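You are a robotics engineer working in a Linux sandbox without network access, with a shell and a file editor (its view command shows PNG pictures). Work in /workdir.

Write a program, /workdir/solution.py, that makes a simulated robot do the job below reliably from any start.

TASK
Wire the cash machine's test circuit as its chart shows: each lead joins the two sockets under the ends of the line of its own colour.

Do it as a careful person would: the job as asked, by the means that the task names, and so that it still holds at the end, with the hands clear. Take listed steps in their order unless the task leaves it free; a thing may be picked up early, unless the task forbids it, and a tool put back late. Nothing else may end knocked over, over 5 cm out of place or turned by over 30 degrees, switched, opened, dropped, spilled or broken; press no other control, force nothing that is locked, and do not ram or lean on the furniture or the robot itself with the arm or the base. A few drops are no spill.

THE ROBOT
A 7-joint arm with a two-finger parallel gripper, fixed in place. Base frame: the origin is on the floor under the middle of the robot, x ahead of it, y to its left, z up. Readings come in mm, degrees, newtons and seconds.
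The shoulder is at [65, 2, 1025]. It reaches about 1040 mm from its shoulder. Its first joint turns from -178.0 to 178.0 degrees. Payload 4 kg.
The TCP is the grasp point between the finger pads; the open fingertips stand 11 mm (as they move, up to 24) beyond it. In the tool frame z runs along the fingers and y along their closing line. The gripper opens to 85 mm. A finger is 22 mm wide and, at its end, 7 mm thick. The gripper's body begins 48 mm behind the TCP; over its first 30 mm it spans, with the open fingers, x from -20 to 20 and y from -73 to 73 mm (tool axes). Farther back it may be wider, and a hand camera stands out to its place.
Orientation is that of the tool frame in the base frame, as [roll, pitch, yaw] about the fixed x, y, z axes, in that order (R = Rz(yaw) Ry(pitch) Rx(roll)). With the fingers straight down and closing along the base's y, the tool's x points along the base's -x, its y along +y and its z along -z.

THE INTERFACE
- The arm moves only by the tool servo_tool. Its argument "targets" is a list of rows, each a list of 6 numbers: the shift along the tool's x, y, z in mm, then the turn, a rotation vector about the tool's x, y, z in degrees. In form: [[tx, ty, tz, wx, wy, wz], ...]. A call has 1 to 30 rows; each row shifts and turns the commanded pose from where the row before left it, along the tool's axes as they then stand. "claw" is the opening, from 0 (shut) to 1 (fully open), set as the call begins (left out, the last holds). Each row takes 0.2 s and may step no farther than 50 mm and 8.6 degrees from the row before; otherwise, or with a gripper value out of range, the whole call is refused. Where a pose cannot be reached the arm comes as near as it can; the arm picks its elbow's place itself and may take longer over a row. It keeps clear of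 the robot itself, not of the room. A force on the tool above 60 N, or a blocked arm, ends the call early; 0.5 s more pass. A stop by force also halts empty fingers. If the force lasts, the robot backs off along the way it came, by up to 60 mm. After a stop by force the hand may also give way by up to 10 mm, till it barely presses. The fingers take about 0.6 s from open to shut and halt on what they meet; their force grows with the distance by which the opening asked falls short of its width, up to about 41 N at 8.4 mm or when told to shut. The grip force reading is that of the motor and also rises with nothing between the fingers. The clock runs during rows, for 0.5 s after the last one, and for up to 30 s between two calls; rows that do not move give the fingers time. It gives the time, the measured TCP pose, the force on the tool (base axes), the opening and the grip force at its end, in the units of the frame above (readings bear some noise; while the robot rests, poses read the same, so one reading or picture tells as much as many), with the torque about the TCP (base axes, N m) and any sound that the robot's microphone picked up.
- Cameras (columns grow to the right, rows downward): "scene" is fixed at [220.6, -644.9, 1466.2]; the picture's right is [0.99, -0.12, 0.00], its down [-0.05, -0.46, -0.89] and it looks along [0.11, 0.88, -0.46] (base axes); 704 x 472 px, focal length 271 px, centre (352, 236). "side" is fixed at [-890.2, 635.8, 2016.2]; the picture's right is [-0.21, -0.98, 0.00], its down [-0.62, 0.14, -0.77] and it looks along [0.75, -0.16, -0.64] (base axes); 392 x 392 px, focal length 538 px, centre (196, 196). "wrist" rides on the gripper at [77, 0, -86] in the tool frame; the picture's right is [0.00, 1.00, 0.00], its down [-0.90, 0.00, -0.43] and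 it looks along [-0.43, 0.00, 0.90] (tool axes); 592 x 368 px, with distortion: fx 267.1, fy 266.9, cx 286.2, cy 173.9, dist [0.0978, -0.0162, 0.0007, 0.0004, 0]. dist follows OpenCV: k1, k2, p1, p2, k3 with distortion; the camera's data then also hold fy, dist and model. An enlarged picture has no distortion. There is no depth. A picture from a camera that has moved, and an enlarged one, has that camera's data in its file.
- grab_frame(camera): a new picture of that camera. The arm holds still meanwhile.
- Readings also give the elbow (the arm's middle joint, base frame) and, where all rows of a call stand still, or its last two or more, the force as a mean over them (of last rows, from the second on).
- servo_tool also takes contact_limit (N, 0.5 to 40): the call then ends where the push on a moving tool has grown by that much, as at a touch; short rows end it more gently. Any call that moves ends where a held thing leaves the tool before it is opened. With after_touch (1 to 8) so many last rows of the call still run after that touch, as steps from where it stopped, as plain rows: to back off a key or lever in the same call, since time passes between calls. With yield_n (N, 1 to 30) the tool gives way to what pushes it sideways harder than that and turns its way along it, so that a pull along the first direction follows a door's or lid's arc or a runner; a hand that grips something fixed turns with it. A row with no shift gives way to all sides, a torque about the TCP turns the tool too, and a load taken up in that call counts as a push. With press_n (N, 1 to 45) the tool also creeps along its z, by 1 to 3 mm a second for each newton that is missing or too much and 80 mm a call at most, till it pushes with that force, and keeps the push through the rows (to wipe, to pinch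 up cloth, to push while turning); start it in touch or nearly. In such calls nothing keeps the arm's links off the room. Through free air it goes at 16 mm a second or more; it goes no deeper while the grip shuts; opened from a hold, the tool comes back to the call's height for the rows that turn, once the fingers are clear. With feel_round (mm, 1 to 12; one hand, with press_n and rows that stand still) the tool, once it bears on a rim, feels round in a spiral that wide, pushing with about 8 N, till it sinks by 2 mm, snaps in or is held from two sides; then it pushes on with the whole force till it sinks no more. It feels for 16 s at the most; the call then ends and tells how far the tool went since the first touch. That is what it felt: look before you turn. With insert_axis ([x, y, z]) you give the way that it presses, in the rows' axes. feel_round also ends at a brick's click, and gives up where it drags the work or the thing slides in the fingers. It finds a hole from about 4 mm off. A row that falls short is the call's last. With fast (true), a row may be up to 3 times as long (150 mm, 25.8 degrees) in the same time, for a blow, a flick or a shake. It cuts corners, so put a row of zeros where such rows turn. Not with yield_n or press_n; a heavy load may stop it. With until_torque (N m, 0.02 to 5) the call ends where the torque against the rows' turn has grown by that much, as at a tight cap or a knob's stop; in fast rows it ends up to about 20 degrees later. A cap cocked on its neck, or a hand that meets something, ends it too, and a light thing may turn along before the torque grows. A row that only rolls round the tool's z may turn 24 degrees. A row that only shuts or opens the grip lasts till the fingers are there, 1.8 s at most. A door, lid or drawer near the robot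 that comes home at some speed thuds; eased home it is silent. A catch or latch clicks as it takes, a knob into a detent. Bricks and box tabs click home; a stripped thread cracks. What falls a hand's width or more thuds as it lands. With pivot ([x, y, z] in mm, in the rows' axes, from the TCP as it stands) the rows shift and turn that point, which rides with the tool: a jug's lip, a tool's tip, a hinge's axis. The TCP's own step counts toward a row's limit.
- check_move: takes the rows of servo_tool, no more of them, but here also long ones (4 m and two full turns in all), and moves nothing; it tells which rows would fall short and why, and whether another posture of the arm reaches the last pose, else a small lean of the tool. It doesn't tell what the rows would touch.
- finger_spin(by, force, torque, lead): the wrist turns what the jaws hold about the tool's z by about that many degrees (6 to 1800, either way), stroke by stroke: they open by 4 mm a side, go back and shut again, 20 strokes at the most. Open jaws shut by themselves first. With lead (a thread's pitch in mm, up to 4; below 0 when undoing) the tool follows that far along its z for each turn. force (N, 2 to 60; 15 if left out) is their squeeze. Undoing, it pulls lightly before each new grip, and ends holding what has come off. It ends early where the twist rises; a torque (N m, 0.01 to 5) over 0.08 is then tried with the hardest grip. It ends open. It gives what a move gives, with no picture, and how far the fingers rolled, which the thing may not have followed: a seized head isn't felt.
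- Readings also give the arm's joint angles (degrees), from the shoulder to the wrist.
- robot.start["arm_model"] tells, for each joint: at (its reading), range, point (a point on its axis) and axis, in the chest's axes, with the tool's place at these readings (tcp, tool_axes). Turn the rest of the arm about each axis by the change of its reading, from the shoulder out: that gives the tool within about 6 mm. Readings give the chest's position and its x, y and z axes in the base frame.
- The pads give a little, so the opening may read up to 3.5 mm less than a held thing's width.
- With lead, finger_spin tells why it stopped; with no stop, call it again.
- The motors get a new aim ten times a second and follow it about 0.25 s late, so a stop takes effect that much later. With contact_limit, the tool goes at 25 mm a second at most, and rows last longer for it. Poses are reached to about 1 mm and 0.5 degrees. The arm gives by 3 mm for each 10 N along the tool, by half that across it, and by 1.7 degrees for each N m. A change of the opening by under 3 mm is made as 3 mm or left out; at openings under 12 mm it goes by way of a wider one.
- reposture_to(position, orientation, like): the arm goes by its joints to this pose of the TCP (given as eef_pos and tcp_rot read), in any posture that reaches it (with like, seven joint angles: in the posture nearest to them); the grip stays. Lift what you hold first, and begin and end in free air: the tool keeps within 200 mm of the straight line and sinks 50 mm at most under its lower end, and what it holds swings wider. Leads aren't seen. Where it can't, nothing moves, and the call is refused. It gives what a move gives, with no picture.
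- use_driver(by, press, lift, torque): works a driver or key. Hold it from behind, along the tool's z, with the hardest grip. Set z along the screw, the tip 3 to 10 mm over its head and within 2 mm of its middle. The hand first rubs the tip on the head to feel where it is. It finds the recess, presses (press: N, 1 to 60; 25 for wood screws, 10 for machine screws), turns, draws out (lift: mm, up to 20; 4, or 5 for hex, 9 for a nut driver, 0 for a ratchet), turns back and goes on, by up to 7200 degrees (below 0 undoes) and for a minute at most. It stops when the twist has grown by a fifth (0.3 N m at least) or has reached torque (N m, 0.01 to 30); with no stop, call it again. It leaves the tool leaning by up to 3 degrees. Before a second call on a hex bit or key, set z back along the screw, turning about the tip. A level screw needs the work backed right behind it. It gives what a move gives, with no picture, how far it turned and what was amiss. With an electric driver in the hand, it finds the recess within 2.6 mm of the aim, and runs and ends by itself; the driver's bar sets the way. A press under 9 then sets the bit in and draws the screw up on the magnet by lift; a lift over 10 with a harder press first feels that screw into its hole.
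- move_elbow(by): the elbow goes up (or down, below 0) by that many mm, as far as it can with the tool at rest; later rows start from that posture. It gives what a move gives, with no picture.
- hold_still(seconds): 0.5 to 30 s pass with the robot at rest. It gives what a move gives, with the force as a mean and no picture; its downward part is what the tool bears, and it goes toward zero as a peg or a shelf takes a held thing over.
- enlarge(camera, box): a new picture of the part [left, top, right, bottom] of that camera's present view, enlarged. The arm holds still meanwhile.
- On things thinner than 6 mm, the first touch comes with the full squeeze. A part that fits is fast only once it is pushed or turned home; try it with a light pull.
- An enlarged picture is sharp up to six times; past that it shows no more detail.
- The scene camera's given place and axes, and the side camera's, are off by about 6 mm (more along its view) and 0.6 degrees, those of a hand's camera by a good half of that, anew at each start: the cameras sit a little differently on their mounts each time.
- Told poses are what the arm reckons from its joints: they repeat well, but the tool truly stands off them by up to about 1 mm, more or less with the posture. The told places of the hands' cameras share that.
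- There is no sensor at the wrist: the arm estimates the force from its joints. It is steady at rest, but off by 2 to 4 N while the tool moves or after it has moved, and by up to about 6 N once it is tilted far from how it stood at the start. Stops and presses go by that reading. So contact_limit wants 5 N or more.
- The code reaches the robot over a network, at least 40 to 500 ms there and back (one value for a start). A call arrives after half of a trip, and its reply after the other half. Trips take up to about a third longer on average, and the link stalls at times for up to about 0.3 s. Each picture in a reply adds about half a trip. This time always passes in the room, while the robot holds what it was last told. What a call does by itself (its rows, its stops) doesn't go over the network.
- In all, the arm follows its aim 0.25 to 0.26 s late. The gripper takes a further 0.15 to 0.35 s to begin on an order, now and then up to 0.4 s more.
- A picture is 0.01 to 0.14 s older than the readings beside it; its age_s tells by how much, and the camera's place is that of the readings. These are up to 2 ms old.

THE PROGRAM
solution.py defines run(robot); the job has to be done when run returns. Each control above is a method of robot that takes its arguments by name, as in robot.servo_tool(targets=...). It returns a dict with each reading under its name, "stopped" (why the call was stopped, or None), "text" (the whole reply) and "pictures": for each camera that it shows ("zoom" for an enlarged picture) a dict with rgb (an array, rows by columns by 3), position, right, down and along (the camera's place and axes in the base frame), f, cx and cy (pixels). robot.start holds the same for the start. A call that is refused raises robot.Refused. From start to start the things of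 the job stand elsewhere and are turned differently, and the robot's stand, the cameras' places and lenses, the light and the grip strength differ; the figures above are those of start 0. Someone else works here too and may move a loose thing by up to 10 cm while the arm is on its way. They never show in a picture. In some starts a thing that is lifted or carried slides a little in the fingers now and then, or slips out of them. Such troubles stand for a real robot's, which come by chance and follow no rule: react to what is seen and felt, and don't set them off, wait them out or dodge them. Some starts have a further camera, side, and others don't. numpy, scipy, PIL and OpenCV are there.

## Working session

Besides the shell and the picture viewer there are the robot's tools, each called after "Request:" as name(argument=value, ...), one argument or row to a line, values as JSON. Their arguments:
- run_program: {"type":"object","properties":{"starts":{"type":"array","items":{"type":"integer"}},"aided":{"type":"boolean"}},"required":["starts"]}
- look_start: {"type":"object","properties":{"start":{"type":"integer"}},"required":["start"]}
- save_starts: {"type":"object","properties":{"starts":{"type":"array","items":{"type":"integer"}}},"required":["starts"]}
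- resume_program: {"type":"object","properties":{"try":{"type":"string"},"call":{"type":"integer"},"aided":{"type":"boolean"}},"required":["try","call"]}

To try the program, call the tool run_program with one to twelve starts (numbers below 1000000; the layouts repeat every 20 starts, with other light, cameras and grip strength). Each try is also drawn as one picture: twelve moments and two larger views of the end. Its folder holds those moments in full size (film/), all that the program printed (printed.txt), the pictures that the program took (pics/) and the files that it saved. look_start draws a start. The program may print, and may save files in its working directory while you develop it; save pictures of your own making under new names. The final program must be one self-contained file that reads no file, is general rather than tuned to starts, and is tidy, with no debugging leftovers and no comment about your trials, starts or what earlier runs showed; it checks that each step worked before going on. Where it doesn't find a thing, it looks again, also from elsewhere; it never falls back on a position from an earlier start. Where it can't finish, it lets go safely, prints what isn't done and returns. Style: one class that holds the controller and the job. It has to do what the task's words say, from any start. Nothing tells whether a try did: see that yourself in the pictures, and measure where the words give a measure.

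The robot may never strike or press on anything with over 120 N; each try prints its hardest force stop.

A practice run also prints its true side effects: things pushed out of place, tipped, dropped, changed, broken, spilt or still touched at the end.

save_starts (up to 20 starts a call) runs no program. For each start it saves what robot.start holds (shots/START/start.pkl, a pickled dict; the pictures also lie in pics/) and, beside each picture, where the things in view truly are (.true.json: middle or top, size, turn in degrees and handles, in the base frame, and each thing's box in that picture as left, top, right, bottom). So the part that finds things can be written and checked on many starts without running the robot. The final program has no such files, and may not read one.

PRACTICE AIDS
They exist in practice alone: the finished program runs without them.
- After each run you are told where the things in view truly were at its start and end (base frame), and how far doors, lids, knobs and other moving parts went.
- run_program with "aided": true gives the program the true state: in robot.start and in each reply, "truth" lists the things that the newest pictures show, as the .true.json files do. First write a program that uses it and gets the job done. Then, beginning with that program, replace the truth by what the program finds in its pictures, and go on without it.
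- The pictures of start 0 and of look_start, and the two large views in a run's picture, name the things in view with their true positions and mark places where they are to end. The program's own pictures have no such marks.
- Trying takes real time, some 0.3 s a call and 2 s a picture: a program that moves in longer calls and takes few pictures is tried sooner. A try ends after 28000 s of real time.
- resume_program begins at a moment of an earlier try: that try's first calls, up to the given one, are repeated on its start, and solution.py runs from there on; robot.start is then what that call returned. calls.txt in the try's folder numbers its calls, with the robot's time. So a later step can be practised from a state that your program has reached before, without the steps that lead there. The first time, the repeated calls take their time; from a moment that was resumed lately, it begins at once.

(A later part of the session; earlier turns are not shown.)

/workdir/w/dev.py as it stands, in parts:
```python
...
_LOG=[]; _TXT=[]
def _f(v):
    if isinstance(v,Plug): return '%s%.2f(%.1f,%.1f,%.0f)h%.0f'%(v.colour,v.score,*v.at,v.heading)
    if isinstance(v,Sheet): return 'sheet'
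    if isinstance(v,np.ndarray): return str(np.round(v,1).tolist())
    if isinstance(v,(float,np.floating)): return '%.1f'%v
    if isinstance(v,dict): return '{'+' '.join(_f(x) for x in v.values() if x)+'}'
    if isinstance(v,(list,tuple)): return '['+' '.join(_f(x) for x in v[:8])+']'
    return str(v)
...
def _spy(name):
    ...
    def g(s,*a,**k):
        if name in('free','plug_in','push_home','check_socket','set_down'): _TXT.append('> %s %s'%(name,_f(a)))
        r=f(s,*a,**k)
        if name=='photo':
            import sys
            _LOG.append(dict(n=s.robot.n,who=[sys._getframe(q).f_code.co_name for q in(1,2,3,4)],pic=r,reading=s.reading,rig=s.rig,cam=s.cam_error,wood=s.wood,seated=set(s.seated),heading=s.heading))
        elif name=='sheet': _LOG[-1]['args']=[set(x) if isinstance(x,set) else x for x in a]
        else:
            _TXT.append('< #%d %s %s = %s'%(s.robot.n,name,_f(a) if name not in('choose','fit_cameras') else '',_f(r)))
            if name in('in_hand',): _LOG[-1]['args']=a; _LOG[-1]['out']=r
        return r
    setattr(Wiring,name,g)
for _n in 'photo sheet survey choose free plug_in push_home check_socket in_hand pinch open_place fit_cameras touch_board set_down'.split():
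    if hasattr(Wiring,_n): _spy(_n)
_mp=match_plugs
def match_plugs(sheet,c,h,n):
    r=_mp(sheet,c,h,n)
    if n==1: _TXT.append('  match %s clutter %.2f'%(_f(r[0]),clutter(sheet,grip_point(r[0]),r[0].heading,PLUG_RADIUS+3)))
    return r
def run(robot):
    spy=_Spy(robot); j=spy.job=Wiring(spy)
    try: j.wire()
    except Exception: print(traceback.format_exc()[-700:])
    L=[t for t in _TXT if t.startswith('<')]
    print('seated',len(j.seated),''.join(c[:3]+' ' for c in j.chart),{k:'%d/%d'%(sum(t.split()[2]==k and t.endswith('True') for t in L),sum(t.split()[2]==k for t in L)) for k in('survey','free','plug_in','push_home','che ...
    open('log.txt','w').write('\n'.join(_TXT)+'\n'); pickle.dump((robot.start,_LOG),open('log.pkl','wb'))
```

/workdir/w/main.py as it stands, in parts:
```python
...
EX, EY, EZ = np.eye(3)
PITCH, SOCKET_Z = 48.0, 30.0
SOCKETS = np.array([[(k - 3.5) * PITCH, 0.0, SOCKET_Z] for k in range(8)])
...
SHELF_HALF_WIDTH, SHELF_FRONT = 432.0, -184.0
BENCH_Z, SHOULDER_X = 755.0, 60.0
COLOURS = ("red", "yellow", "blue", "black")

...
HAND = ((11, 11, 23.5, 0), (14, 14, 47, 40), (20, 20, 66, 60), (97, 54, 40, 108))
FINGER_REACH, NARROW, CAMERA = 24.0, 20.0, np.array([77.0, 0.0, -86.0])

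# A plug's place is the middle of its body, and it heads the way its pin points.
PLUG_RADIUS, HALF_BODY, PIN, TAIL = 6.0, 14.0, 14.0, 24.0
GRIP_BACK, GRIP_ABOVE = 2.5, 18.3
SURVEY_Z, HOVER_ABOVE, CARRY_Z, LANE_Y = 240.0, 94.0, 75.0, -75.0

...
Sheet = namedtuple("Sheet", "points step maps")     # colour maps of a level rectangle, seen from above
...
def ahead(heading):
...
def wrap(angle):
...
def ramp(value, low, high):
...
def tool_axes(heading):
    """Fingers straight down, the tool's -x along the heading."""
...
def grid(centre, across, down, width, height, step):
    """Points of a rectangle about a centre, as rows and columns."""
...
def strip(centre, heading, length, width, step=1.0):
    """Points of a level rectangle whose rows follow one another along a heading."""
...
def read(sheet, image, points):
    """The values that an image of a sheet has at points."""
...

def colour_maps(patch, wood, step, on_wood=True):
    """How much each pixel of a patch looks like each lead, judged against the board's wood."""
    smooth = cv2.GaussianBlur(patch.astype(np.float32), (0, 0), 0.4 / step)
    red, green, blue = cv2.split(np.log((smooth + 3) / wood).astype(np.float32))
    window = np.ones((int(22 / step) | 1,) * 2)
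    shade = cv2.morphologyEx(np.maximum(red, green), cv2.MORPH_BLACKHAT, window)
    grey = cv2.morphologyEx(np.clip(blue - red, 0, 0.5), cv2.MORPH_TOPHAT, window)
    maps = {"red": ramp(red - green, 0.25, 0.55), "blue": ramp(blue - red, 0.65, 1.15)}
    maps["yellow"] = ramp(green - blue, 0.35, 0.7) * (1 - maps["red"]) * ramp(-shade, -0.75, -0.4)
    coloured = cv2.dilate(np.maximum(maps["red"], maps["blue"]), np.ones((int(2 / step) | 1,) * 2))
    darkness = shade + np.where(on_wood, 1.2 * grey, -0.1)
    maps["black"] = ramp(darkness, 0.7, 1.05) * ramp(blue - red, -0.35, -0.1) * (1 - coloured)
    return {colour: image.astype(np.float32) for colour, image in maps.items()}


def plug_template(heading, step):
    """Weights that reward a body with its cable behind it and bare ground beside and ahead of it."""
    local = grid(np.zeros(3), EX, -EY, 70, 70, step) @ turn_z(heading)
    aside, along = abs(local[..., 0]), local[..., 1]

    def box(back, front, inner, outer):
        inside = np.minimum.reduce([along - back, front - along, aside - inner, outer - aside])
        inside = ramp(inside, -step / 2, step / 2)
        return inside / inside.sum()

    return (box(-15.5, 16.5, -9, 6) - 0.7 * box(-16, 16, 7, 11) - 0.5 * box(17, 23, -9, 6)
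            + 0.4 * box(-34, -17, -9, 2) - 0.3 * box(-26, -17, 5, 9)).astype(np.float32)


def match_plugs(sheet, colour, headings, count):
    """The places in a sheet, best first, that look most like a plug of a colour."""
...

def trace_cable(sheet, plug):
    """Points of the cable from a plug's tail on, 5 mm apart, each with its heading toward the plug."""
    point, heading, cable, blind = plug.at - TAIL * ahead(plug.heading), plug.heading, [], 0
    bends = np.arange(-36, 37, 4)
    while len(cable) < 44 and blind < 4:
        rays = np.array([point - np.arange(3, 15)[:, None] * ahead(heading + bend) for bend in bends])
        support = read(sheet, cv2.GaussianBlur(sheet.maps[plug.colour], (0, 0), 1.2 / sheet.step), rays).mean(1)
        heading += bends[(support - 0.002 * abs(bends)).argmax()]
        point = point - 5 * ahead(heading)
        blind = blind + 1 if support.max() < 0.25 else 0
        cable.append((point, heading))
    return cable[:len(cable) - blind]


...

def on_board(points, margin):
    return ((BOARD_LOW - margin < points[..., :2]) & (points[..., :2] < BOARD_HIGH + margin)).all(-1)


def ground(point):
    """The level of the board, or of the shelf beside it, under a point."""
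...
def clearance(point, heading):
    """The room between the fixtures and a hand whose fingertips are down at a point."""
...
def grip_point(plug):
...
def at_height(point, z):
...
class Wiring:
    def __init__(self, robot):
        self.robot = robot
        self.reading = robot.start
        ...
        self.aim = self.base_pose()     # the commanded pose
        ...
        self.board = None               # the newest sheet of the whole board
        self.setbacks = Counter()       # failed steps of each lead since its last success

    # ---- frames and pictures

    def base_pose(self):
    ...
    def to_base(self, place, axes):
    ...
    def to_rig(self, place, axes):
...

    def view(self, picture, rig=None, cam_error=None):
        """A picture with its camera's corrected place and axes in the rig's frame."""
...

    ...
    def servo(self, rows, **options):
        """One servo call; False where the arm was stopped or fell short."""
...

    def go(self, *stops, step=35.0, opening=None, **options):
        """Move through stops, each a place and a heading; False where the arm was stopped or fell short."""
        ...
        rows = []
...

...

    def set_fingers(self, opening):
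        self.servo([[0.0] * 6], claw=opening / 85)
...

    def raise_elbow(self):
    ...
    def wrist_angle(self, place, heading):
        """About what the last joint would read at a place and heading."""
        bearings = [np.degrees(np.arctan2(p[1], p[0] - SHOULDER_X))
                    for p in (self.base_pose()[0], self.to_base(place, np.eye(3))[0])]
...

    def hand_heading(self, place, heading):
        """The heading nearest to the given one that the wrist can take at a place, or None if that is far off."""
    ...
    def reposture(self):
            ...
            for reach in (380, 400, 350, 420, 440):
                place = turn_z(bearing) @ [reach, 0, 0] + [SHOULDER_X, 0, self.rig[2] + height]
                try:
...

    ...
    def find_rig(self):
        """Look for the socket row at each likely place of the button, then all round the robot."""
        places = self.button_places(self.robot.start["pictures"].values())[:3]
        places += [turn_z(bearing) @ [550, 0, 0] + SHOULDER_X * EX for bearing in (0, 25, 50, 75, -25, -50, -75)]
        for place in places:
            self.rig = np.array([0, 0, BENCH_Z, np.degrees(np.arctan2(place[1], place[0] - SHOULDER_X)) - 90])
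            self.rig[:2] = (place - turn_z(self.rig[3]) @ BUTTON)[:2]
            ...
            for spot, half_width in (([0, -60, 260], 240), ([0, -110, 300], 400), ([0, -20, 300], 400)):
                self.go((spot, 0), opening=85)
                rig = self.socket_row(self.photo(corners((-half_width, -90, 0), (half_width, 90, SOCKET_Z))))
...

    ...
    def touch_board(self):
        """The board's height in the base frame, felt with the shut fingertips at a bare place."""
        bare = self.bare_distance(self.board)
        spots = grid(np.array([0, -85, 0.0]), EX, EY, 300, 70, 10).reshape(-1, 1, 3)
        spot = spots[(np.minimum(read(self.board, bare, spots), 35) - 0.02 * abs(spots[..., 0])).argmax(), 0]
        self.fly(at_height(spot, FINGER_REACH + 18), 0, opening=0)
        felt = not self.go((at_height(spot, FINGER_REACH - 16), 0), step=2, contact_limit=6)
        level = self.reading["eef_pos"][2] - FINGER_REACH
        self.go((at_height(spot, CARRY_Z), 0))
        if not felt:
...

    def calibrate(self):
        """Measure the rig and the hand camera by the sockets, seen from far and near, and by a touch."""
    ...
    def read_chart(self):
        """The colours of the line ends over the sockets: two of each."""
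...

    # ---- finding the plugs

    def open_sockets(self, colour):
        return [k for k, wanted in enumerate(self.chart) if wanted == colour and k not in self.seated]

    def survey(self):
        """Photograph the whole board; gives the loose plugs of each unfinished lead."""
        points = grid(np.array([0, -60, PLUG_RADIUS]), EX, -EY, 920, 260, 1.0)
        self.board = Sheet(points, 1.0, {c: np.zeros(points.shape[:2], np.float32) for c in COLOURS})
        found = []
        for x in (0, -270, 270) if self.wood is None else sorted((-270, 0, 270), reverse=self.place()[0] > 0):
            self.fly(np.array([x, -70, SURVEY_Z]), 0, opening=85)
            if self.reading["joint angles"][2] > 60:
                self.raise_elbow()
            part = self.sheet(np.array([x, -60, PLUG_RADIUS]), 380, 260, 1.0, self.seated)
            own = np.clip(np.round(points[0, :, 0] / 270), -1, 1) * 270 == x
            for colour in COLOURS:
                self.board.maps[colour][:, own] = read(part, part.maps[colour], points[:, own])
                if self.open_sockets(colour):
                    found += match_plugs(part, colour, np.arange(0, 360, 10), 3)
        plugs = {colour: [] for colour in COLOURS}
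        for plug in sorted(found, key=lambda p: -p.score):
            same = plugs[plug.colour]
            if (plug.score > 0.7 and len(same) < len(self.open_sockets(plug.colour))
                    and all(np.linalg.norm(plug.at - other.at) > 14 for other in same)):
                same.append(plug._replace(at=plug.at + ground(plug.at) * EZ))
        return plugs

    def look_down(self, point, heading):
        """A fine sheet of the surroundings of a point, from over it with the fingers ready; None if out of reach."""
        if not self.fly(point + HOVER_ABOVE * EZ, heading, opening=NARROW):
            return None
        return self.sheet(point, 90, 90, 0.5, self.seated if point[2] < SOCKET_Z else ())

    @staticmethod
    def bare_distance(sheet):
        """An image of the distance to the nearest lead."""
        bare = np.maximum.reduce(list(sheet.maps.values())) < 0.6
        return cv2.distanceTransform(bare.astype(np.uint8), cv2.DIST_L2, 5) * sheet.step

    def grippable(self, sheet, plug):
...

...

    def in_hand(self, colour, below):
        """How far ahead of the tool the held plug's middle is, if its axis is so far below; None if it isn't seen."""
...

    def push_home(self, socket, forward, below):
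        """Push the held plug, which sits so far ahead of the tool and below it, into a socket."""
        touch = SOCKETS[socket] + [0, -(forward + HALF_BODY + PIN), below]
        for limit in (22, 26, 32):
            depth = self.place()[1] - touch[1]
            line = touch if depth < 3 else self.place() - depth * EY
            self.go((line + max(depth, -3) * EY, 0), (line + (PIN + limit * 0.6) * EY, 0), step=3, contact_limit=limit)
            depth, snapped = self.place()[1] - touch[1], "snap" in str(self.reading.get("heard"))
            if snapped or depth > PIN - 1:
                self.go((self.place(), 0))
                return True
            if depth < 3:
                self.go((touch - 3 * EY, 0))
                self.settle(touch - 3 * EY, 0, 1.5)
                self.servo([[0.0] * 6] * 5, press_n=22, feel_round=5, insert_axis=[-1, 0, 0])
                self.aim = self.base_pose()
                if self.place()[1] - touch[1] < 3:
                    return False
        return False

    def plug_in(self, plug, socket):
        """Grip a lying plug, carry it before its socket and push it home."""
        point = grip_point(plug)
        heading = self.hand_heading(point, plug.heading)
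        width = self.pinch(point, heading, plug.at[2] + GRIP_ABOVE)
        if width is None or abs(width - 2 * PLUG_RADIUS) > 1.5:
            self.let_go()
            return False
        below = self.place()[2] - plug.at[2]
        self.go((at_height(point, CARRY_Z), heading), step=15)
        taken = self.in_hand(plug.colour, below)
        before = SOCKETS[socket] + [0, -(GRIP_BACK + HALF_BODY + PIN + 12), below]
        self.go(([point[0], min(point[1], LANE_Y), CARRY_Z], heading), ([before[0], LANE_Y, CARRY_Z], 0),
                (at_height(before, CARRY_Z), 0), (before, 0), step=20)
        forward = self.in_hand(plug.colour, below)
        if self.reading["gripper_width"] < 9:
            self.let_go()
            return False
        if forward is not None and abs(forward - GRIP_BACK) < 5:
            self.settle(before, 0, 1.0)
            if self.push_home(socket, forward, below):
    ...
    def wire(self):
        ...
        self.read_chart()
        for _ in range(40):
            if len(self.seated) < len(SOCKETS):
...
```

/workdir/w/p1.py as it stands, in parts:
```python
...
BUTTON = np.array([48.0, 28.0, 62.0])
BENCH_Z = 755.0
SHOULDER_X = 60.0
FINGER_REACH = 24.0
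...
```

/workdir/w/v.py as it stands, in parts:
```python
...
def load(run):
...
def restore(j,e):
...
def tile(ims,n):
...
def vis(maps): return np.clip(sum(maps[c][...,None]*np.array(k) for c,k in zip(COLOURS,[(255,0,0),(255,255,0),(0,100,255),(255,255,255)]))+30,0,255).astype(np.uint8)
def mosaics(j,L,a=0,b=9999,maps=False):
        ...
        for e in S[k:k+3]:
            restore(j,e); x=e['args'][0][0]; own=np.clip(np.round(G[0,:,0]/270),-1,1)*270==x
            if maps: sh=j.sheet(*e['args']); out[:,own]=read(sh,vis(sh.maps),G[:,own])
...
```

View /workdir/w/m.png

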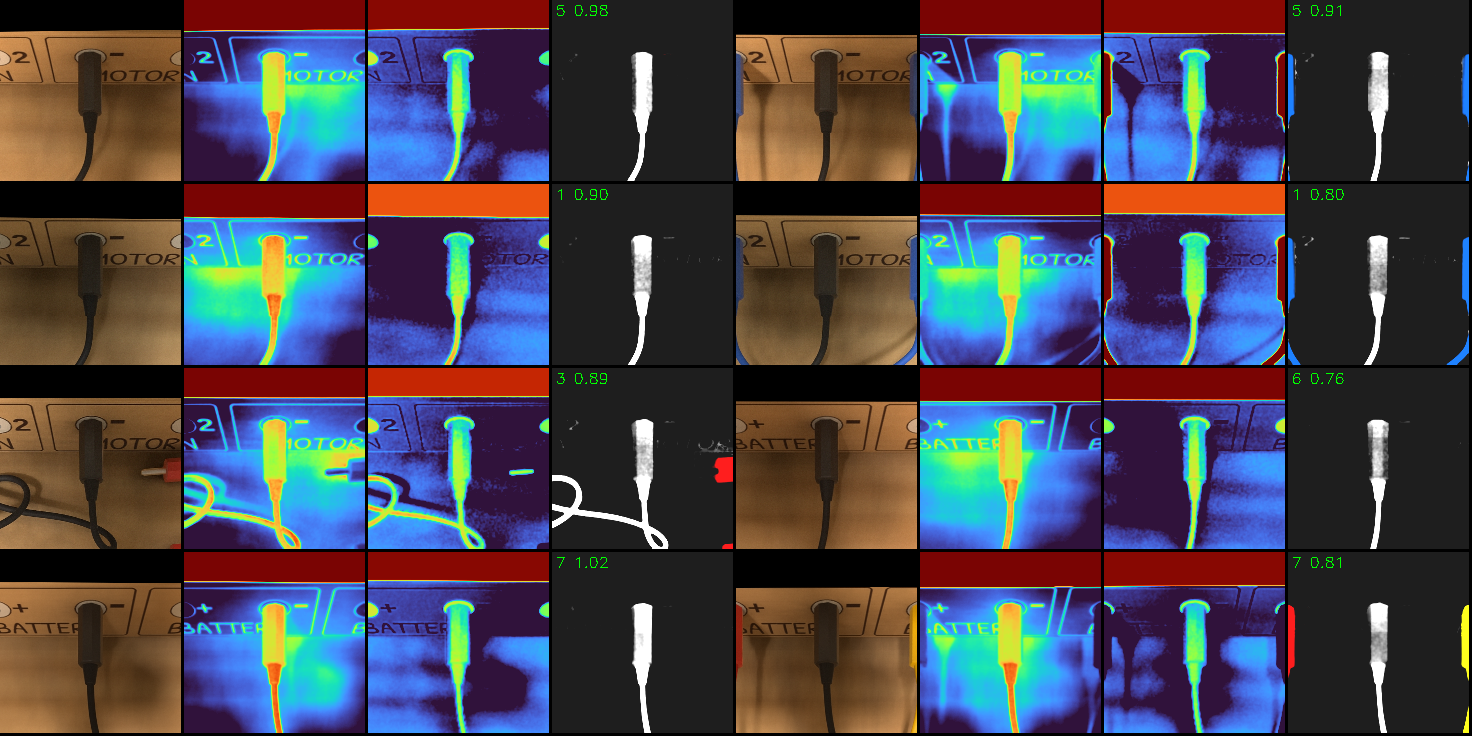

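```bash
cd /workdir/w; python3 - <<'E'
s=open('main.py').read()
def between(a,b,new):
    global s
    i=s.index(a); k=s.index(b,i); s=s[:i]+new+s[k:]
def rep(a,b):
    global s
    assert s.count(a)==1,(a,s.count(a)); s=s.replace(a,b)
between('def colour_maps','def plug_template','''def colour_maps(patch, wood, step, on_wood=True):
    """How much each pixel of a patch looks like each lead, judged against the board's wood."""
    smooth = cv2.GaussianBlur(patch.astype(np.float32), (0, 0), 0.4 / step)
    red, green, blue = cv2.split(np.log((smooth + 3) / wood).astype(np.float32))
    bright, grey, window = np.maximum(red, green), blue - red, np.ones((int(22 / step) | 1,) * 2)
    darker = cv2.morphologyEx(bright, cv2.MORPH_BLACKHAT, window)
    greyer = cv2.morphologyEx(np.clip(grey, 0, 0.5), cv2.MORPH_TOPHAT, window)
    maps = {"red": ramp(red - green, 0.25, 0.55), "blue": ramp(grey, 0.65, 1.15)}
    maps["yellow"] = ramp(green - blue, 0.35, 0.7) * (1 - maps["red"]) * (1 - on_wood * ramp(darker, 0.4, 0.75))
    in_light = ramp(darker + np.where(on_wood, 1.2 * greyer, -0.1), 0.7, 1.05) * ramp(grey, -0.35, -0.1)
    in_shadow = on_wood * ramp(grey, 0.1, 0.22) * ramp(-bright, 0.85, 1.1)
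    coloured = cv2.dilate(np.maximum(maps["red"], maps["blue"]), np.ones((int(2 / step) | 1,) * 2))
    maps["black"] = np.maximum(in_light, in_shadow) * (1 - coloured)
    return {colour: image.astype(np.float32) for colour, image in maps.items()}


''')
rep('''BENCH_Z, SHOULDER_X = 755.0, 60.0
''','''BENCH_Z = 755.0
''')
rep('''FINGER_REACH, NARROW, CAMERA = 24.0, 20.0, np.array([77.0, 0.0, -86.0])
''','''FINGER_REACH, NARROW, CAMERA = 24.0, 17.0, np.array([77.0, 0.0, -86.0])
SHOULDER, ARM_LENGTH, HAND_LENGTH = np.array([65.0, 0.0, 1025.0]), 725.0, 306.0
''')
s=s.replace('p[0] - SHOULDER_X','p[0] - SHOULDER[0]').replace('[SHOULDER_X, 0,','[SHOULDER[0], 0,').replace('SHOULDER_X * EX','SHOULDER[0] * EX').replace('place[0] - SHOULDER_X','place[0] - SHOULDER[0]')
rep('''PLUG_RADIUS, HALF_BODY, PIN, TAIL = 6.0, 14.0, 14.0, 24.0
''','''PLUG_RADIUS, HALF_BODY, PIN, TAIL, CABLE_LENGTH = 6.0, 14.0, 14.0, 24.0, 290.0
''')
rep('SURVEY_Z, HOVER_ABOVE, CARRY_Z, LANE_Y = 240.0, 94.0, 75.0, -75.0','SURVEY_Z, HOVER_ABOVE, CARRY_Z, UNROLL_Z, LANE_Y = 240.0, 94.0, 75.0, 180.0, -70.0')
between('def trace_cable','def on_board','''def any_lead(sheet):
    return np.maximum.reduce(list(sheet.maps.values()))


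def trace_cable(sheet, colour, point, heading):
    """Points of a cable, 5 mm apart, from a point on against its heading; each with its heading back to there."""
    image = cv2.GaussianBlur(np.maximum(sheet.maps[colour], 0.3 * any_lead(sheet)), (0, 0), 1.2 / sheet.step)
    bends, cable, blind = np.arange(-36, 37, 4), [], 0
    while len(cable) < CABLE_LENGTH / 5 and blind < 14:
        rays = np.array([point - np.arange(3, 15)[:, None] * ahead(heading + bend) for bend in bends])
        support = read(sheet, image, rays).mean(1)
        heading += bends[(support - 0.002 * abs(bends)).argmax()]
        point = point - 5 * ahead(heading)
        blind = 0 if read(sheet, image, point[None, None]) > 0.4 else blind + (1 if support.max() > 0.15 else 3)
        cable.append((point, heading, blind))
    while cable and cable[-1][2]:
        cable.pop()
    return [step[:2] for step in cable]


def lies_under(sheet, colour, other):
    """Whether a lead is seen in pieces, with another lead between them."""
    mask = (sheet.maps[colour] > 0.6).astype(np.uint8)
    count, labels, stats, _ = cv2.connectedComponentsWithStats(mask, connectivity=4)
    near = sum(cv2.dilate((labels == k).astype(np.uint8), np.ones((15, 15)))
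               for k in range(1, count) if stats[k, 4] > 60)
    return ((near > 1) * sheet.maps[other]).sum() > 6


def clutter(sheet, centre, heading, inner):
    """How much of any lead lies where the fingers would come down, from that far off their middle outward."""
    outer = NARROW / 2 + 8.5
    return sum(read(sheet, any_lead(sheet), strip(centre + side * (inner + outer) / 2 * ahead(heading - 90),
                                                  heading, 24, outer - inner)).mean() for side in (-1, 1))


def bare_distance(sheet, but=None):
    """An image of the distance to the nearest lead, but for the one of a colour."""
    bare = np.maximum.reduce([image for colour, image in sheet.maps.items() if colour != but]) < 0.6
    return cv2.distanceTransform(bare.astype(np.uint8), cv2.DIST_L2, 5) * sheet.step


''')
between('    def go(self','    def set_fingers','''    def reachable(self, place):
        """A place, lowered as far as needed for the upright tool to reach it."""
        span = np.linalg.norm((self.to_base(place, np.eye(3))[0] - SHOULDER)[:2])
        ceiling = SHOULDER[2] + np.sqrt(max(ARM_LENGTH ** 2 - span ** 2, 0)) - HAND_LENGTH - self.rig[2]
        return at_height(place, min(place[2], max(ceiling, FINGER_REACH + 30)))

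    def go(self, place, heading, step=35.0, opening=None, **options):
        """Move straight to a place and heading; False where the arm was stopped or fell short."""
        if opening is not None:
            options["claw"] = opening / 85
        for _ in range(3):
            start, axes = self.to_rig(*self.aim)
            self.heading += wrap(np.degrees(np.arctan2(-axes[1, 1], -axes[0, 1])) - self.heading)
            count = int(max(np.linalg.norm(self.reachable(place) - start) / step, abs(heading - self.heading) / 7)) + 1
            rows = []
            for state in np.linspace([*start, self.heading], [*self.reachable(place), heading], count + 1)[1:]:
                at, axes = self.to_base(self.reachable(state[:3]), tool_axes(state[3]))
                row = np.r_[(at - self.aim[0]) @ self.aim[1],
                            Rotation.from_matrix(self.aim[1].T @ axes).as_rotvec(degrees=True)]
                parts = int(max(np.linalg.norm(row[:3]) / 48, np.linalg.norm(row[3:]) / 8)) + 1
                rows += [(row / parts).tolist()] * parts
                self.aim = at, axes
            if all(self.servo(rows[k:k + 24], **options) for k in range(0, len(rows), 24)):
                self.heading = heading
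                return True
            self.heading = self.measured_heading()
            if self.reading["stopped"]:
                break
            self.raise_elbow()
        return False

    def settle(self, place, heading, within):
        """Bring the tool, in free air, to within so many mm of a place."""
        for _ in range(4):
            if np.linalg.norm(self.place() - place) < within:
                return True
            self.aim = self.base_pose()
            self.go(place, heading)
        return np.linalg.norm(self.place() - place) < 2 * within

    def fly(self, place, heading, opening):
        """Move the empty hand to a place: over the top of everything, unless the way lies before the panel."""
        here, place = self.place(), self.reachable(place)
        low_way = max(here[1], place[1]) < -10 and abs(self.heading) + abs(heading) < 10
        height = max(here[2], place[2], 100 if low_way else 205)
        stops = [(at_height(here, height), self.heading)] * int(height > here[2] + 3)
        stops += [(at_height(place, height), heading)] * int(height > place[2] + 3) + [(place, heading)]
        return all(self.go(*stop, opening=opening) for stop in stops) and self.settle(place, heading, 3.0)

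''')
rep('''            start, axes = self.to_rig(*self.aim)
            self.heading += wrap(np.degrees(np.arctan2(-axes[1, 1], -axes[0, 1])) - self.heading)
''','''            start, first = self.commanded()
''')
rep('''abs(heading - self.heading) / 7)) + 1
            rows = []
            for state in np.linspace([*start, self.heading],''','''abs(heading - first) / 7)) + 1
            rows = []
            for state in np.linspace([*start, first],''')
rep('''            self.heading = self.measured_heading()
''','''            self.heading = self.commanded((first + heading) / 2)[1]
''')
rep('''    def view(self, picture, rig''','''    def commanded(self, about=None):
        """The commanded place in the rig's frame, and the heading, within half a turn of a given or the last one."""
        place, axes = self.to_rig(*self.aim)
        about = self.heading if about is None else about
        return place, about + wrap(np.degrees(np.arctan2(-axes[1, 1], -axes[0, 1])) - about)

    def view(self, picture, rig''')
rep("self.go((spot, 0), opening=85)","self.go(np.array(spot, float), 0, opening=85)")
rep("bare = self.bare_distance(self.board)\n        spots = grid(np.array([0, -85","bare = bare_distance(self.board)\n        spots = grid(np.array([0, -85")
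rep("self.go((at_height(spot, FINGER_REACH - 16), 0), step=2","self.go(at_height(spot, FINGER_REACH - 16), 0, step=2")
rep("self.go((at_height(spot, CARRY_Z), 0))","self.go(at_height(spot, CARRY_Z), 0)")
i=s.index('    # ---- finding the plugs')
s=s[:i]+'''    # ---- finding the plugs

    def sockets(self, colour, seated):
        """The sockets of a lead that hold their plug, or those that don't."""
        return [k for k, wanted in enumerate(self.chart) if wanted == colour and (k in self.seated) == seated]

    def survey(self):
        """Photograph the whole board; gives the loose plugs of each unfinished lead."""
        points = grid(np.array([0, -60, PLUG_RADIUS]), EX, -EY, 900, 260, 1.0)
        self.board = Sheet(points, 1.0, {c: np.zeros(points.shape[:2], np.float32) for c in COLOURS})
        for x in (0, -270, 270) if self.wood is None else sorted((-270, 0, 270), reverse=self.place()[0] > 0):
            if not self.fly(np.array([x, -70, SURVEY_Z]), 0, opening=85):
                continue
            part = self.sheet(np.array([1.15 * x, -60, PLUG_RADIUS]), 380, 260, 1.0, self.seated)
            own = np.clip(np.round(points[0, :, 0] / 270), -1, 1) * 270 == x
            for colour in COLOURS:
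                self.board.maps[colour][:, own] = read(part, part.maps[colour], points[:, own])
            if x == 0 and self.reading["joint angles"][2] > 45:
                self.raise_elbow()
        return {colour: [plug._replace(at=plug.at + ground(plug.at) * EZ)
                         for plug in match_plugs(self.board, colour, np.arange(0, 360, 10), len(self.sockets(colour, False)))
                         if plug.score > 0.75]
                for colour in COLOURS if self.sockets(colour, False)}

    def look_down(self, point, heading):
        """A fine sheet of the surroundings of a point, from over it with the fingers ready; None if out of reach."""
        above = point + HOVER_ABOVE * EZ
        if self.reachable(above)[2] < above[2] - 25 or not self.fly(above, heading, opening=NARROW):
            return None
        return self.sheet(point, 90, 90, 0.5, self.seated if point[2] < SOCKET_Z else ())

    def grippable(self, sheet, plug):
        point = grip_point(plug)
        return (self.hand_heading(point, plug.heading) is not None and clearance(point, plug.heading) > 3
                and clutter(sheet, point, plug.heading, PLUG_RADIUS + 3) < 0.55)

    def choose_lead(self, plugs):
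        """The lead to work on: one that is begun, else one that lies on top, spans wide and has a free way."""
        def cost(colour):
            left, right = SOCKETS[[k for k, wanted in enumerate(self.chart) if wanted == colour], 0]
            others = [plug.at[0] for other in plugs if other != colour for plug in plugs[other]]
            way = [left, right] + [plug.at[0] for plug in plugs[colour]]
            crossed = sum((min(way) < x < max(way)) + 2 * (left - 25 < x < right + 25) for x in others)
            covered = any(lies_under(self.board, colour, other) for other in plugs if other != colour)
            return (20 * len(self.sockets(colour, False)) + 16 * covered + crossed - (right - left) / 8
                    + 4 * self.setbacks[colour] + 5 * (not plugs[colour]))

        return min(plugs, key=cost)

    def socket_for(self, plug):
        """The open socket that leaves the lead in a loop without a twist."""
        sockets = self.sockets(plug.colour, False)
        middle = np.average(self.board.points.reshape(-1, 3), 0, self.board.maps[plug.colour].ravel())
        return sockets[0] if (middle - plug.at) @ ahead(plug.heading - 90) > 0 else sockets[-1]

    def loose_end(self, colour, plug):
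        """Points of a lead's cable from its loose end on, each with its heading and its length from that end."""
        if plug is not None:
            cable = trace_cable(self.board, colour, plug.at - TAIL * ahead(plug.heading), plug.heading)
            return [(point, heading, 5.0 * n) for n, (point, heading) in enumerate(cable, 1)]
        for socket in self.sockets(colour, True):
            across = strip(at_height(SOCKETS[socket], PLUG_RADIUS) - 36 * EY, 0, 0, 30)
            own = read(self.board, self.board.maps[colour], across)[0] + 1e-6
            cable = trace_cable(self.board, colour, np.average(across[0], 0, own), 0.0)
            return [(point, heading + 180, CABLE_LENGTH - 5.0 * n) for n, (point, heading) in enumerate(cable, 1)][::-1]
        return []

    def open_place(self, colour, point, heading, length):
        """Where to put down a lead that is held so far behind its plug's middle, for the plug to lie free."""
        bare = bare_distance(self.board, but=colour)
        spots = grid(np.array([0, -105, PLUG_RADIUS]), EX, EY, 780, 110, 10).reshape(-1, 3)
        options = []
        for turned in range(-120, 121, 15):
            plugs = spots + length * ahead(turned)
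            room = read(self.board, bare, plugs[:, None] + np.arange(-24, 25, 8)[:, None] * ahead(turned)).min(1)
            cost = (0.5 * np.linalg.norm((spots - point)[:, :2], axis=1) + 0.6 * abs(wrap(turned - heading))
                    - 6 * np.minimum(room, 24) + 5 * np.maximum(abs(plugs[:, :2] - [0, -90]) - [370, 20], 0).sum(1))
            for socket in self.sockets(colour, True):
                tail = SOCKETS[socket] - (HALF_BODY + TAIL) * EY
                cost += 5 * np.maximum(np.linalg.norm(spots - tail, axis=1) + length - (CABLE_LENGTH - 50), 0)
                cost += 0.6 * abs(turned + 0.25 * (plugs[:, 0] - tail[0]))
            options.append((cost.min(), spots[cost.argmin()], turned))
        return min(options, key=lambda option: option[0])[1:]

    # ---- handling

    def pinch(self, point, heading, z):
        """Lower the open fingers round a point to the height z, or onto what lies low there, and shut them."""
        self.go(at_height(point, z + 40), heading, step=25)
        self.settle(at_height(point, z + 40), heading, 1.3)
        if not self.go(at_height(point, z), heading, step=4, contact_limit=6):
            if self.place()[2] > max(z, FINGER_REACH) + 5.5:
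                return None
            self.go(at_height(point, self.place()[2] + 0.5), heading)
        self.set_fingers(0)
        return self.reading["gripper_width"]

    def let_go(self):
        """Open the fingers where they are and lift them clear."""
        self.set_fingers(NARROW + 4)
        self.go(self.place() + 20 * EZ, self.heading, step=10)
        self.go(at_height(self.place(), max(110, self.place()[2])), self.heading)

    def set_down(self, point, heading):
        """Carry what is held to a point, lower it to the board and let go."""
        angle = self.wrist_angle(point, heading)
        heading += np.clip(angle, -168, 168) - angle
        if self.go(at_height(point, self.place()[2]), heading, step=10, contact_limit=12):
            self.go(at_height(point, ground(point) + FINGER_REACH + 1.5), heading, step=4, contact_limit=6)
        else:
            self.go(at_height(self.place(), FINGER_REACH + 6), self.heading, step=4, contact_limit=6)
        self.let_go()

    def take_cable(self, colour, point, heading):
        """Pinch a lead's cable where it runs along a heading near a point."""
        point = at_height(point, ground(point) + 2)
        sheet = self.look_down(point, heading)
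        if sheet is None:
            return False
        image = cv2.GaussianBlur(sheet.maps[colour], (0, 0), 3)
        lines = [(point + aside * ahead(heading - 90), heading + turn)
                 for aside in np.arange(-12, 12.1, 0.5) for turn in (-15, -8, 0, 8, 15)]
        support = [read(sheet, image, strip(middle, turned, 20, 0)).mean() for middle, turned in lines]
        if max(support) < 0.4:
            return False
        point, heading = lines[np.argmax(support)]
        width = self.pinch(point, heading, ground(point) + FINGER_REACH + 0.3)
        if width is None or not 1 < width < 5.5:
            self.let_go()
            return False
        return True

    def free(self, colour, plug):
        """Take a lead by its cable near a plug that can't be gripped or isn't seen, and lay that plug in the open."""
        options = []
        for point, along, length in self.loose_end(colour, plug):
            mine = read(self.board, self.board.maps[colour], strip(point, along, 24, 0)).mean()
            cost = 0.1 * length + 60 * clutter(self.board, point, along, 5) + 30 * (1 - mine)
            cost += 6 * sum(np.linalg.norm(point - tried) < 15 for tried in self.pinched[colour])
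            for heading in (wrap(along), wrap(along + 180)):
                if length > 12 and abs(self.wrist_angle(point, heading)) < 155 and clearance(point, heading) > 6:
                    options.append((cost + abs(heading) / 60, point, heading, along, length))
        if not options:
            return False
        _, point, heading, along, length = min(options, key=lambda option: option[0])
        self.pinched[colour].append(point)
        if not self.take_cable(colour, point, heading):
            return False
        goal, turned = self.open_place(colour, point, along, min(length, 80) + TAIL)
        lifted = at_height(self.place(), FINGER_REACH + 30 + 0.6 * min(length, 100))
        self.go(lifted, self.heading, step=5, contact_limit=12)
        self.go(self.place() + min(-55 - lifted[1], 0) * EY, self.heading, step=10, contact_limit=12)
        self.set_down(goal, self.heading + wrap(turned - along))
        return True

'''+s[s.index('    def in_hand'):s.index('    def push_home')]+'''    def push_home(self, socket, forward, below):
        """Push the held plug, which sits so far ahead of the tool and below it, into a socket."""
        touch = SOCKETS[socket] + [0, -(forward + HALF_BODY + PIN), below]
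        for limit in (22, 26, 32):
            depth = self.place()[1] - touch[1]
            line = touch if depth < 3 else self.place() - depth * EY
            self.go(line + max(depth, -3) * EY, 0, step=5)
            self.go(line + (PIN + limit * 0.6) * EY, 0, step=3, contact_limit=limit)
            depth, snapped = self.place()[1] - touch[1], "snap" in str(self.reading.get("heard"))
            if snapped or depth > PIN - 1:
                self.go(self.place(), 0)
                return True
            if depth < 3:
                self.go(touch - 3 * EY, 0)
                self.settle(touch - 3 * EY, 0, 1.5)
                self.servo([[0.0] * 6] * 5, press_n=22, feel_round=5, insert_axis=[-1, 0, 0])
                self.aim = self.base_pose()
                if self.place()[1] - touch[1] < 3:
                    return False
        return False

    def take_plug(self, plug):
        """Grip a lying plug; gives how far its axis is below the tool, or None."""
        point, z = grip_point(plug), plug.at[2] + GRIP_ABOVE
        width = self.pinch(point, self.hand_heading(point, plug.heading), z)
        if width is None or abs(width - 2 * PLUG_RADIUS - 0.2) > 1.0:
            self.let_go()
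            return None
        return GRIP_ABOVE + (self.place()[2] - z) / 2

    def holds_plug(self):
        return self.reading["gripper_width"] > 9

    def put_away(self, colour):
        """Lay the held plug in the open, to be taken anew."""
        if not self.holds_plug():
            return self.let_go()
        here = self.place()
        self.go(at_height(here, max(here[2], CARRY_Z)), self.heading, step=15)
        self.set_down(*self.open_place(colour, here, self.heading, GRIP_BACK))

    def plug_in(self, colour, socket, below):
        """Carry the held plug before its socket and push it home."""
        here, heading = self.place(), self.heading
        height = CARRY_Z if self.sockets(colour, True) else UNROLL_Z
        before = SOCKETS[socket] + [0, -(GRIP_BACK + HALF_BODY + PIN + 14), below]
        way = [(at_height(here, height), heading), (np.array([here[0], min(here[1], LANE_Y), height]), heading),
               (np.array([before[0], LANE_Y, height]), 0), (at_height(before, CARRY_Z), 0)]
        for stop in way + [(before, 0)]:
            if not (self.go(*stop, step=20) and self.holds_plug()):
                break
            if stop[0][1] == before[1]:
                forward = self.in_hand(colour, below)
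                if forward is None or not -2 < forward < 10:
                    break
        else:
            self.settle(before, 0, 1.0)
            if self.push_home(socket, forward, below):
                self.let_go()
                return True
            self.go(before, 0, step=5)
        self.put_away(colour)
        return False

    def check_socket(self, socket):
        """Look whether a socket holds its plug right home; one that stands out is pushed further or drawn out."""
        colour, home = self.chart[socket], SOCKETS[socket] - HALF_BODY * EY
        self.seated.discard(socket)
        for attempt in range(3):
            sheet = self.look_down(home - GRIP_BACK * EY, 0)
            if sheet is None:
                continue
            near = sheet._replace(maps={colour: sheet.maps[colour] * (abs(sheet.points[..., 0] - home[0]) < 12)})
            plug = match_plugs(near, colour, np.arange(-6, 7, 3), 1)[0]
            if plug.score < 0.65 or abs(plug.at[0] - home[0]) > 3 or plug.at[1] < home[1] - PIN:
                return False
            if plug.at[1] > home[1] - 1.5:
                self.seated.add(socket)
                return True
            if self.pinch(grip_point(plug._replace(heading=0)), 0, SOCKET_Z + GRIP_ABOVE) is None:
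                self.let_go()
            elif attempt < 2:
                self.push_home(socket, plug.at[1] - self.place()[1], self.place()[2] - SOCKET_Z)
                self.let_go()
            else:
                self.go(self.place() - 30 * EY, 0, step=3)
                self.put_away(colour)
        return False

    # ---- the job

    def advance(self):
        """Look at the board and do the next step: plug one end in, or lay it free."""
        plugs = self.survey()
        colour = self.choose_lead(plugs)
        plug = min(plugs[colour], key=lambda p: p.at[1] + 100 * (not self.grippable(self.board, p)), default=None)
        self.setbacks[colour] += 1
        if plug is not None and self.grippable(self.board, plug):
            point, socket = grip_point(plug), self.socket_for(plug)
            sheet = self.look_down(point, self.hand_heading(point, plug.heading))
            if sheet is not None:
                near = match_plugs(sheet, colour, plug.heading + np.arange(-20, 21, 2), 1)[0]
                if near.score < 0.8 or np.linalg.norm(near.at - plug.at) > 15:
                    if self.setbacks[colour] % 2:
                        return
                elif self.grippable(sheet, near) and (below := self.take_plug(near)):
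                    if self.plug_in(colour, socket, below) and self.check_socket(socket):
                        self.setbacks[colour] = 0
                    return
        self.free(colour, plug)

    def wire(self):
        self.find_rig()
        self.calibrate()
        self.read_chart()
        for _ in range(40):
            if len(self.seated) < len(SOCKETS):
                self.advance()
            elif all([self.check_socket(k) for k in range(len(SOCKETS))]):
                break
        self.fly(np.array([0, -90, SURVEY_Z]), 0, opening=85)


def run(robot):
    Wiring(robot).wire()
'''
rep('''        self.setbacks = Counter()       # failed steps of each lead since its last success
''','''        self.setbacks = Counter()       # failed steps of each lead since its last success
        self.pinched = {colour: [] for colour in COLOURS}       # where each cable has been taken
''')
open('main.py','w').write(s)
d=open('dev.py').read()
d=d.replace("'photo sheet survey choose free plug_in push_home check_socket in_hand pinch open_place fit_cameras touch_board set_down'","'photo sheet survey choose_lead take_plug take_cable free plug_in push_home check_socket in_hand pinch open_place fit_cameras touch_board set_down put_away'")
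d=d.replace("name not in('choose','fit_cameras')","name not in('choose_lead','fit_cameras')")
d=d.replace("    r=_mp(sheet,c,h,n)\n    if n==1:","    r=_mp(sheet,c,h,n)\n    if sheet.step<1:")
d=d.replace("def _f(v):\n","def _f(v):\n")
d=d.replace("'%d/%d'%(sum(t.split()[2]==k and t.endswith('True') for t in L)","'%d/%d'%(sum(t.split()[2]==k and not t.endswith(('False','None')) for t in L)").replace("for k in('survey','free',","for k in('take_plug','free',")
d=d.replace("for _ in range(40)","for _ in range(40)")
open('dev.py','w').write(d)
v=open('v.py').read()
v=v.replace("x=e['args'][0][0]; own","x=270*np.sign(e['args'][0][0]); own")
open('v.py','w').write(v)
E
sed -i 's/for _ in range(40):/for _ in range(22):/' main.py; python3 b5.py 1.1; python3 b4.py | cut -c1-200 | head -4; cat > b6.py <<'E'
from v import *
import glob,os
def board(j,S):
    pts=grid(np.array([0,-60,6.]),EX,-EY,900,260,1.0); B=Sheet(pts,1.0,{c:np.zeros(pts.shape[:2],np.float32) for c in COLOURS})
    for e in S:
        restore(j,e); part=j.sheet(*e['args']); own=np.clip(np.round(pts[0,:,0]/270),-1,1)==np.sign(e['args'][0][0])
        for c in COLOURS: B.maps[c][:,own]=read(part,part.maps[c],pts[:,own])
    return B
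if __name__=='__main__':
  ims=[]
  for run in sys.argv[1:]:
    j,L=load(run); S=[e for e in L if 'survey' in e['who'][:3]]
    for k in(0,1):
        B=j.board=board(j,S[3*k:3*k+3]); j.chart='red yellow red black yellow blue black blue'.split()
        P={c:[p for p in match_plugs(B,c,np.arange(0,360,10),2)] for c in COLOURS}
        print(run,k,[b+'/'+a for a in COLOURS for b in COLOURS if a!=b and lies_under(B,a,b)],j.choose_lead(P),'min score %.2f'%min(p.score for c in P for p in P[c]),[j.socket_for(min(P[c],key=lambda p:p.at[1])) for c in COLOURS])
    m=vis(B.maps).copy()
    for c in P:
        for p,h,l in j.loose_end(c,P[c][0]): cv2.circle(m,tuple(((p-B.points[0,0])[:2]*[1,-1]).round().astype(int).tolist()),1,(0,255,0),-1)
    ims.append(m)
  tile(ims,2)
E
python3 b6.py 014_start5 $(cd ../runs; ls -d 015*)
```

```text
014_start5 4:1.34(-0.0,-13.9) 1:1.34(0.2,-13.9) 6:0.99(0.2,-13.5) 3:1.12(-0.5,-13.3) 1:1.35(0.1,-13.8) 3:1.11(-0.5,-13.4) 4:1.34(-0.1,-13.9)
015_start0 3:1.18(0.1,-17.0) 3:1.19(0.2,-16.7) 3:1.20(0.3,-16.7) 1:1.33(-0.1,-13.9) 4:1.33(0.3,-13.6)
015_start1 4:1.33(-0.1,-14.0) 1:1.34(0.0,-13.9) 3:1.23(-0.1,-13.5) 6:1.02(-0.2,-13.1) 1:1.34(0.0,-13.8) 3:1.22(0.0,-13.2) 4:1.33(-0.1,-13.5)
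015_start2 4:1.34(0.0,-13.9) 1:1.33(-0.2,-13.8) 6:1.21(0.2,-13.6) 3:1.12(-0.1,-13.6)
014_start5 0 [] yellow min score 1.03 [0, 4, 5, 6]
014_start5 1 [] yellow min score 0.97 [0, 4, 5, 6]
015_start0 0 ['blue/red', 'yellow/black'] yellow min score 1.14 [0, 4, 5, 6]
015_start0 1 ['blue/red', 'yellow/black'] yellow min score 1.14 [0, 4, 5, 6]
015_start1 0 [] yellow min score 0.99 [0, 4, 5, 6]
015_start1 1 [] yellow min score 1.01 [0, 4, 5, 6]
015_start2 0 ['blue/red', 'yellow/black'] yellow min score 1.15 [0, 4, 5, 6]
015_start2 1 ['blue/red', 'yellow/black'] yellow min score 1.13 [0, 4, 5, 6]
015_start3 0 ['blue/red', 'black/yellow'] black min score 1.14 [0, 4, 5, 6]
015_start3 1 ['blue/red', 'black/yellow'] black min score 1.15 [0, 4, 5, 6]
015_start4 0 ['blue/red', 'red/blue'] yellow min score 1.13 [0, 4, 5, 6]
015_start4 1 ['blue/red', 'red/blue'] yellow min score 1.15 [0, 4, 5, 6]
015_start6 0 ['black/yellow'] black min score 1.09 [0, 4, 5, 6]
015_start6 1 ['black/yellow'] black min score 1.09 [0, 4, 5, 6]
015_start7 0 ['blue/red', 'black/yellow'] black min score 1.08 [0, 4, 5, 6]
015_start7 1 ['blue/red', 'black/yellow'] black min score 1.08 [0, 4, 5, 6]
015_start8 0 [] yellow min score 1.11 [0, 4, 5, 6]
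015_start8 1 [] yellow min score 0.98 [0, 4, 5, 6]
015_start9 0 ['blue/red', 'black/yellow'] black min score 1.14 [0, 4, 5, 6]
015_start9 1 ['blue/red', 'black/yellow'] black min score 1.15 [0, 4, 5, 6]
```

View /workdir/w/m.png

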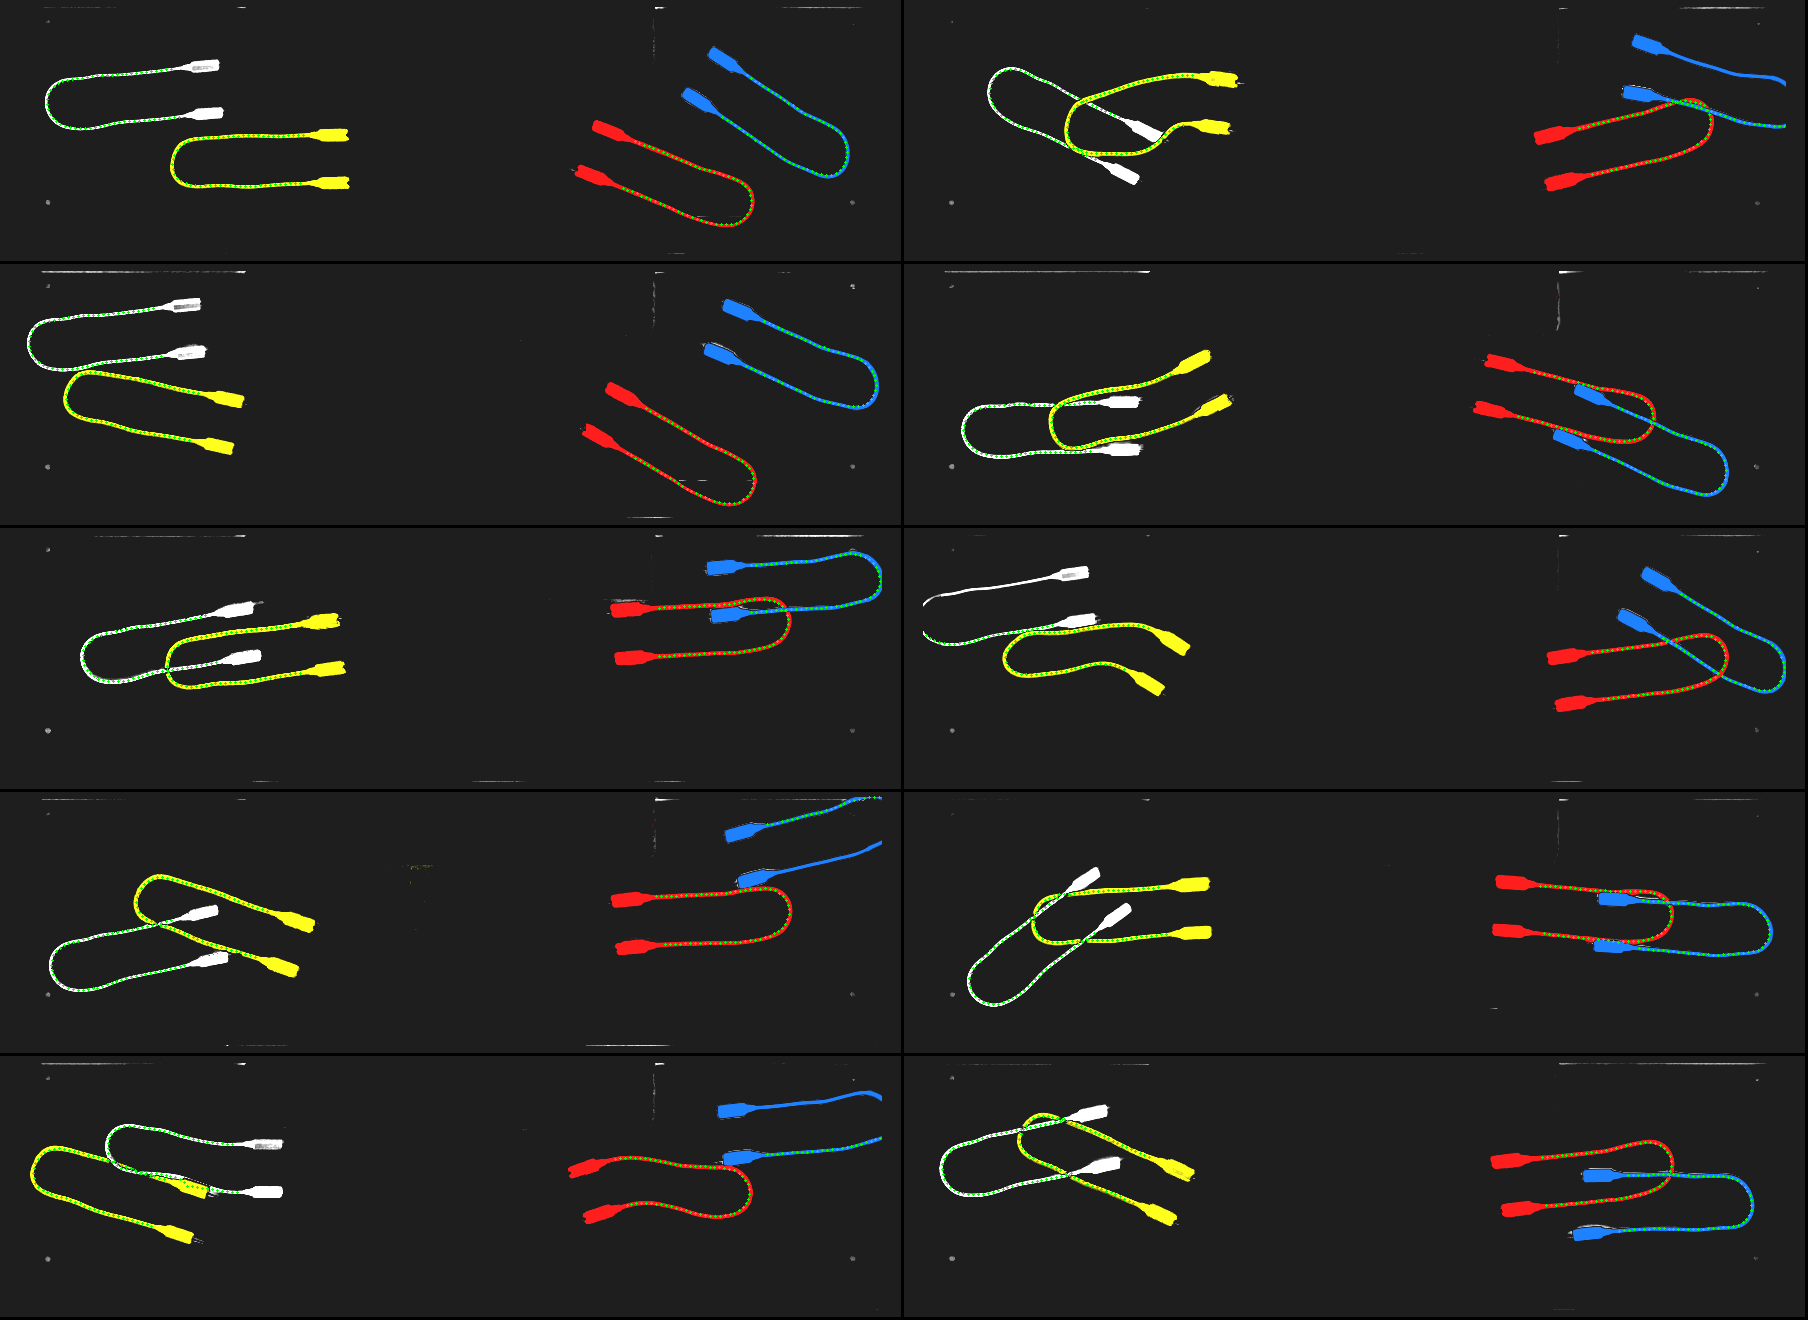

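```bash
cd /workdir; cat w/main.py w/dev.py > solution.py; python3 -m pyflakes w/main.py 2>&1 | head
```

```text
python3.13: No module named pyflakes
```

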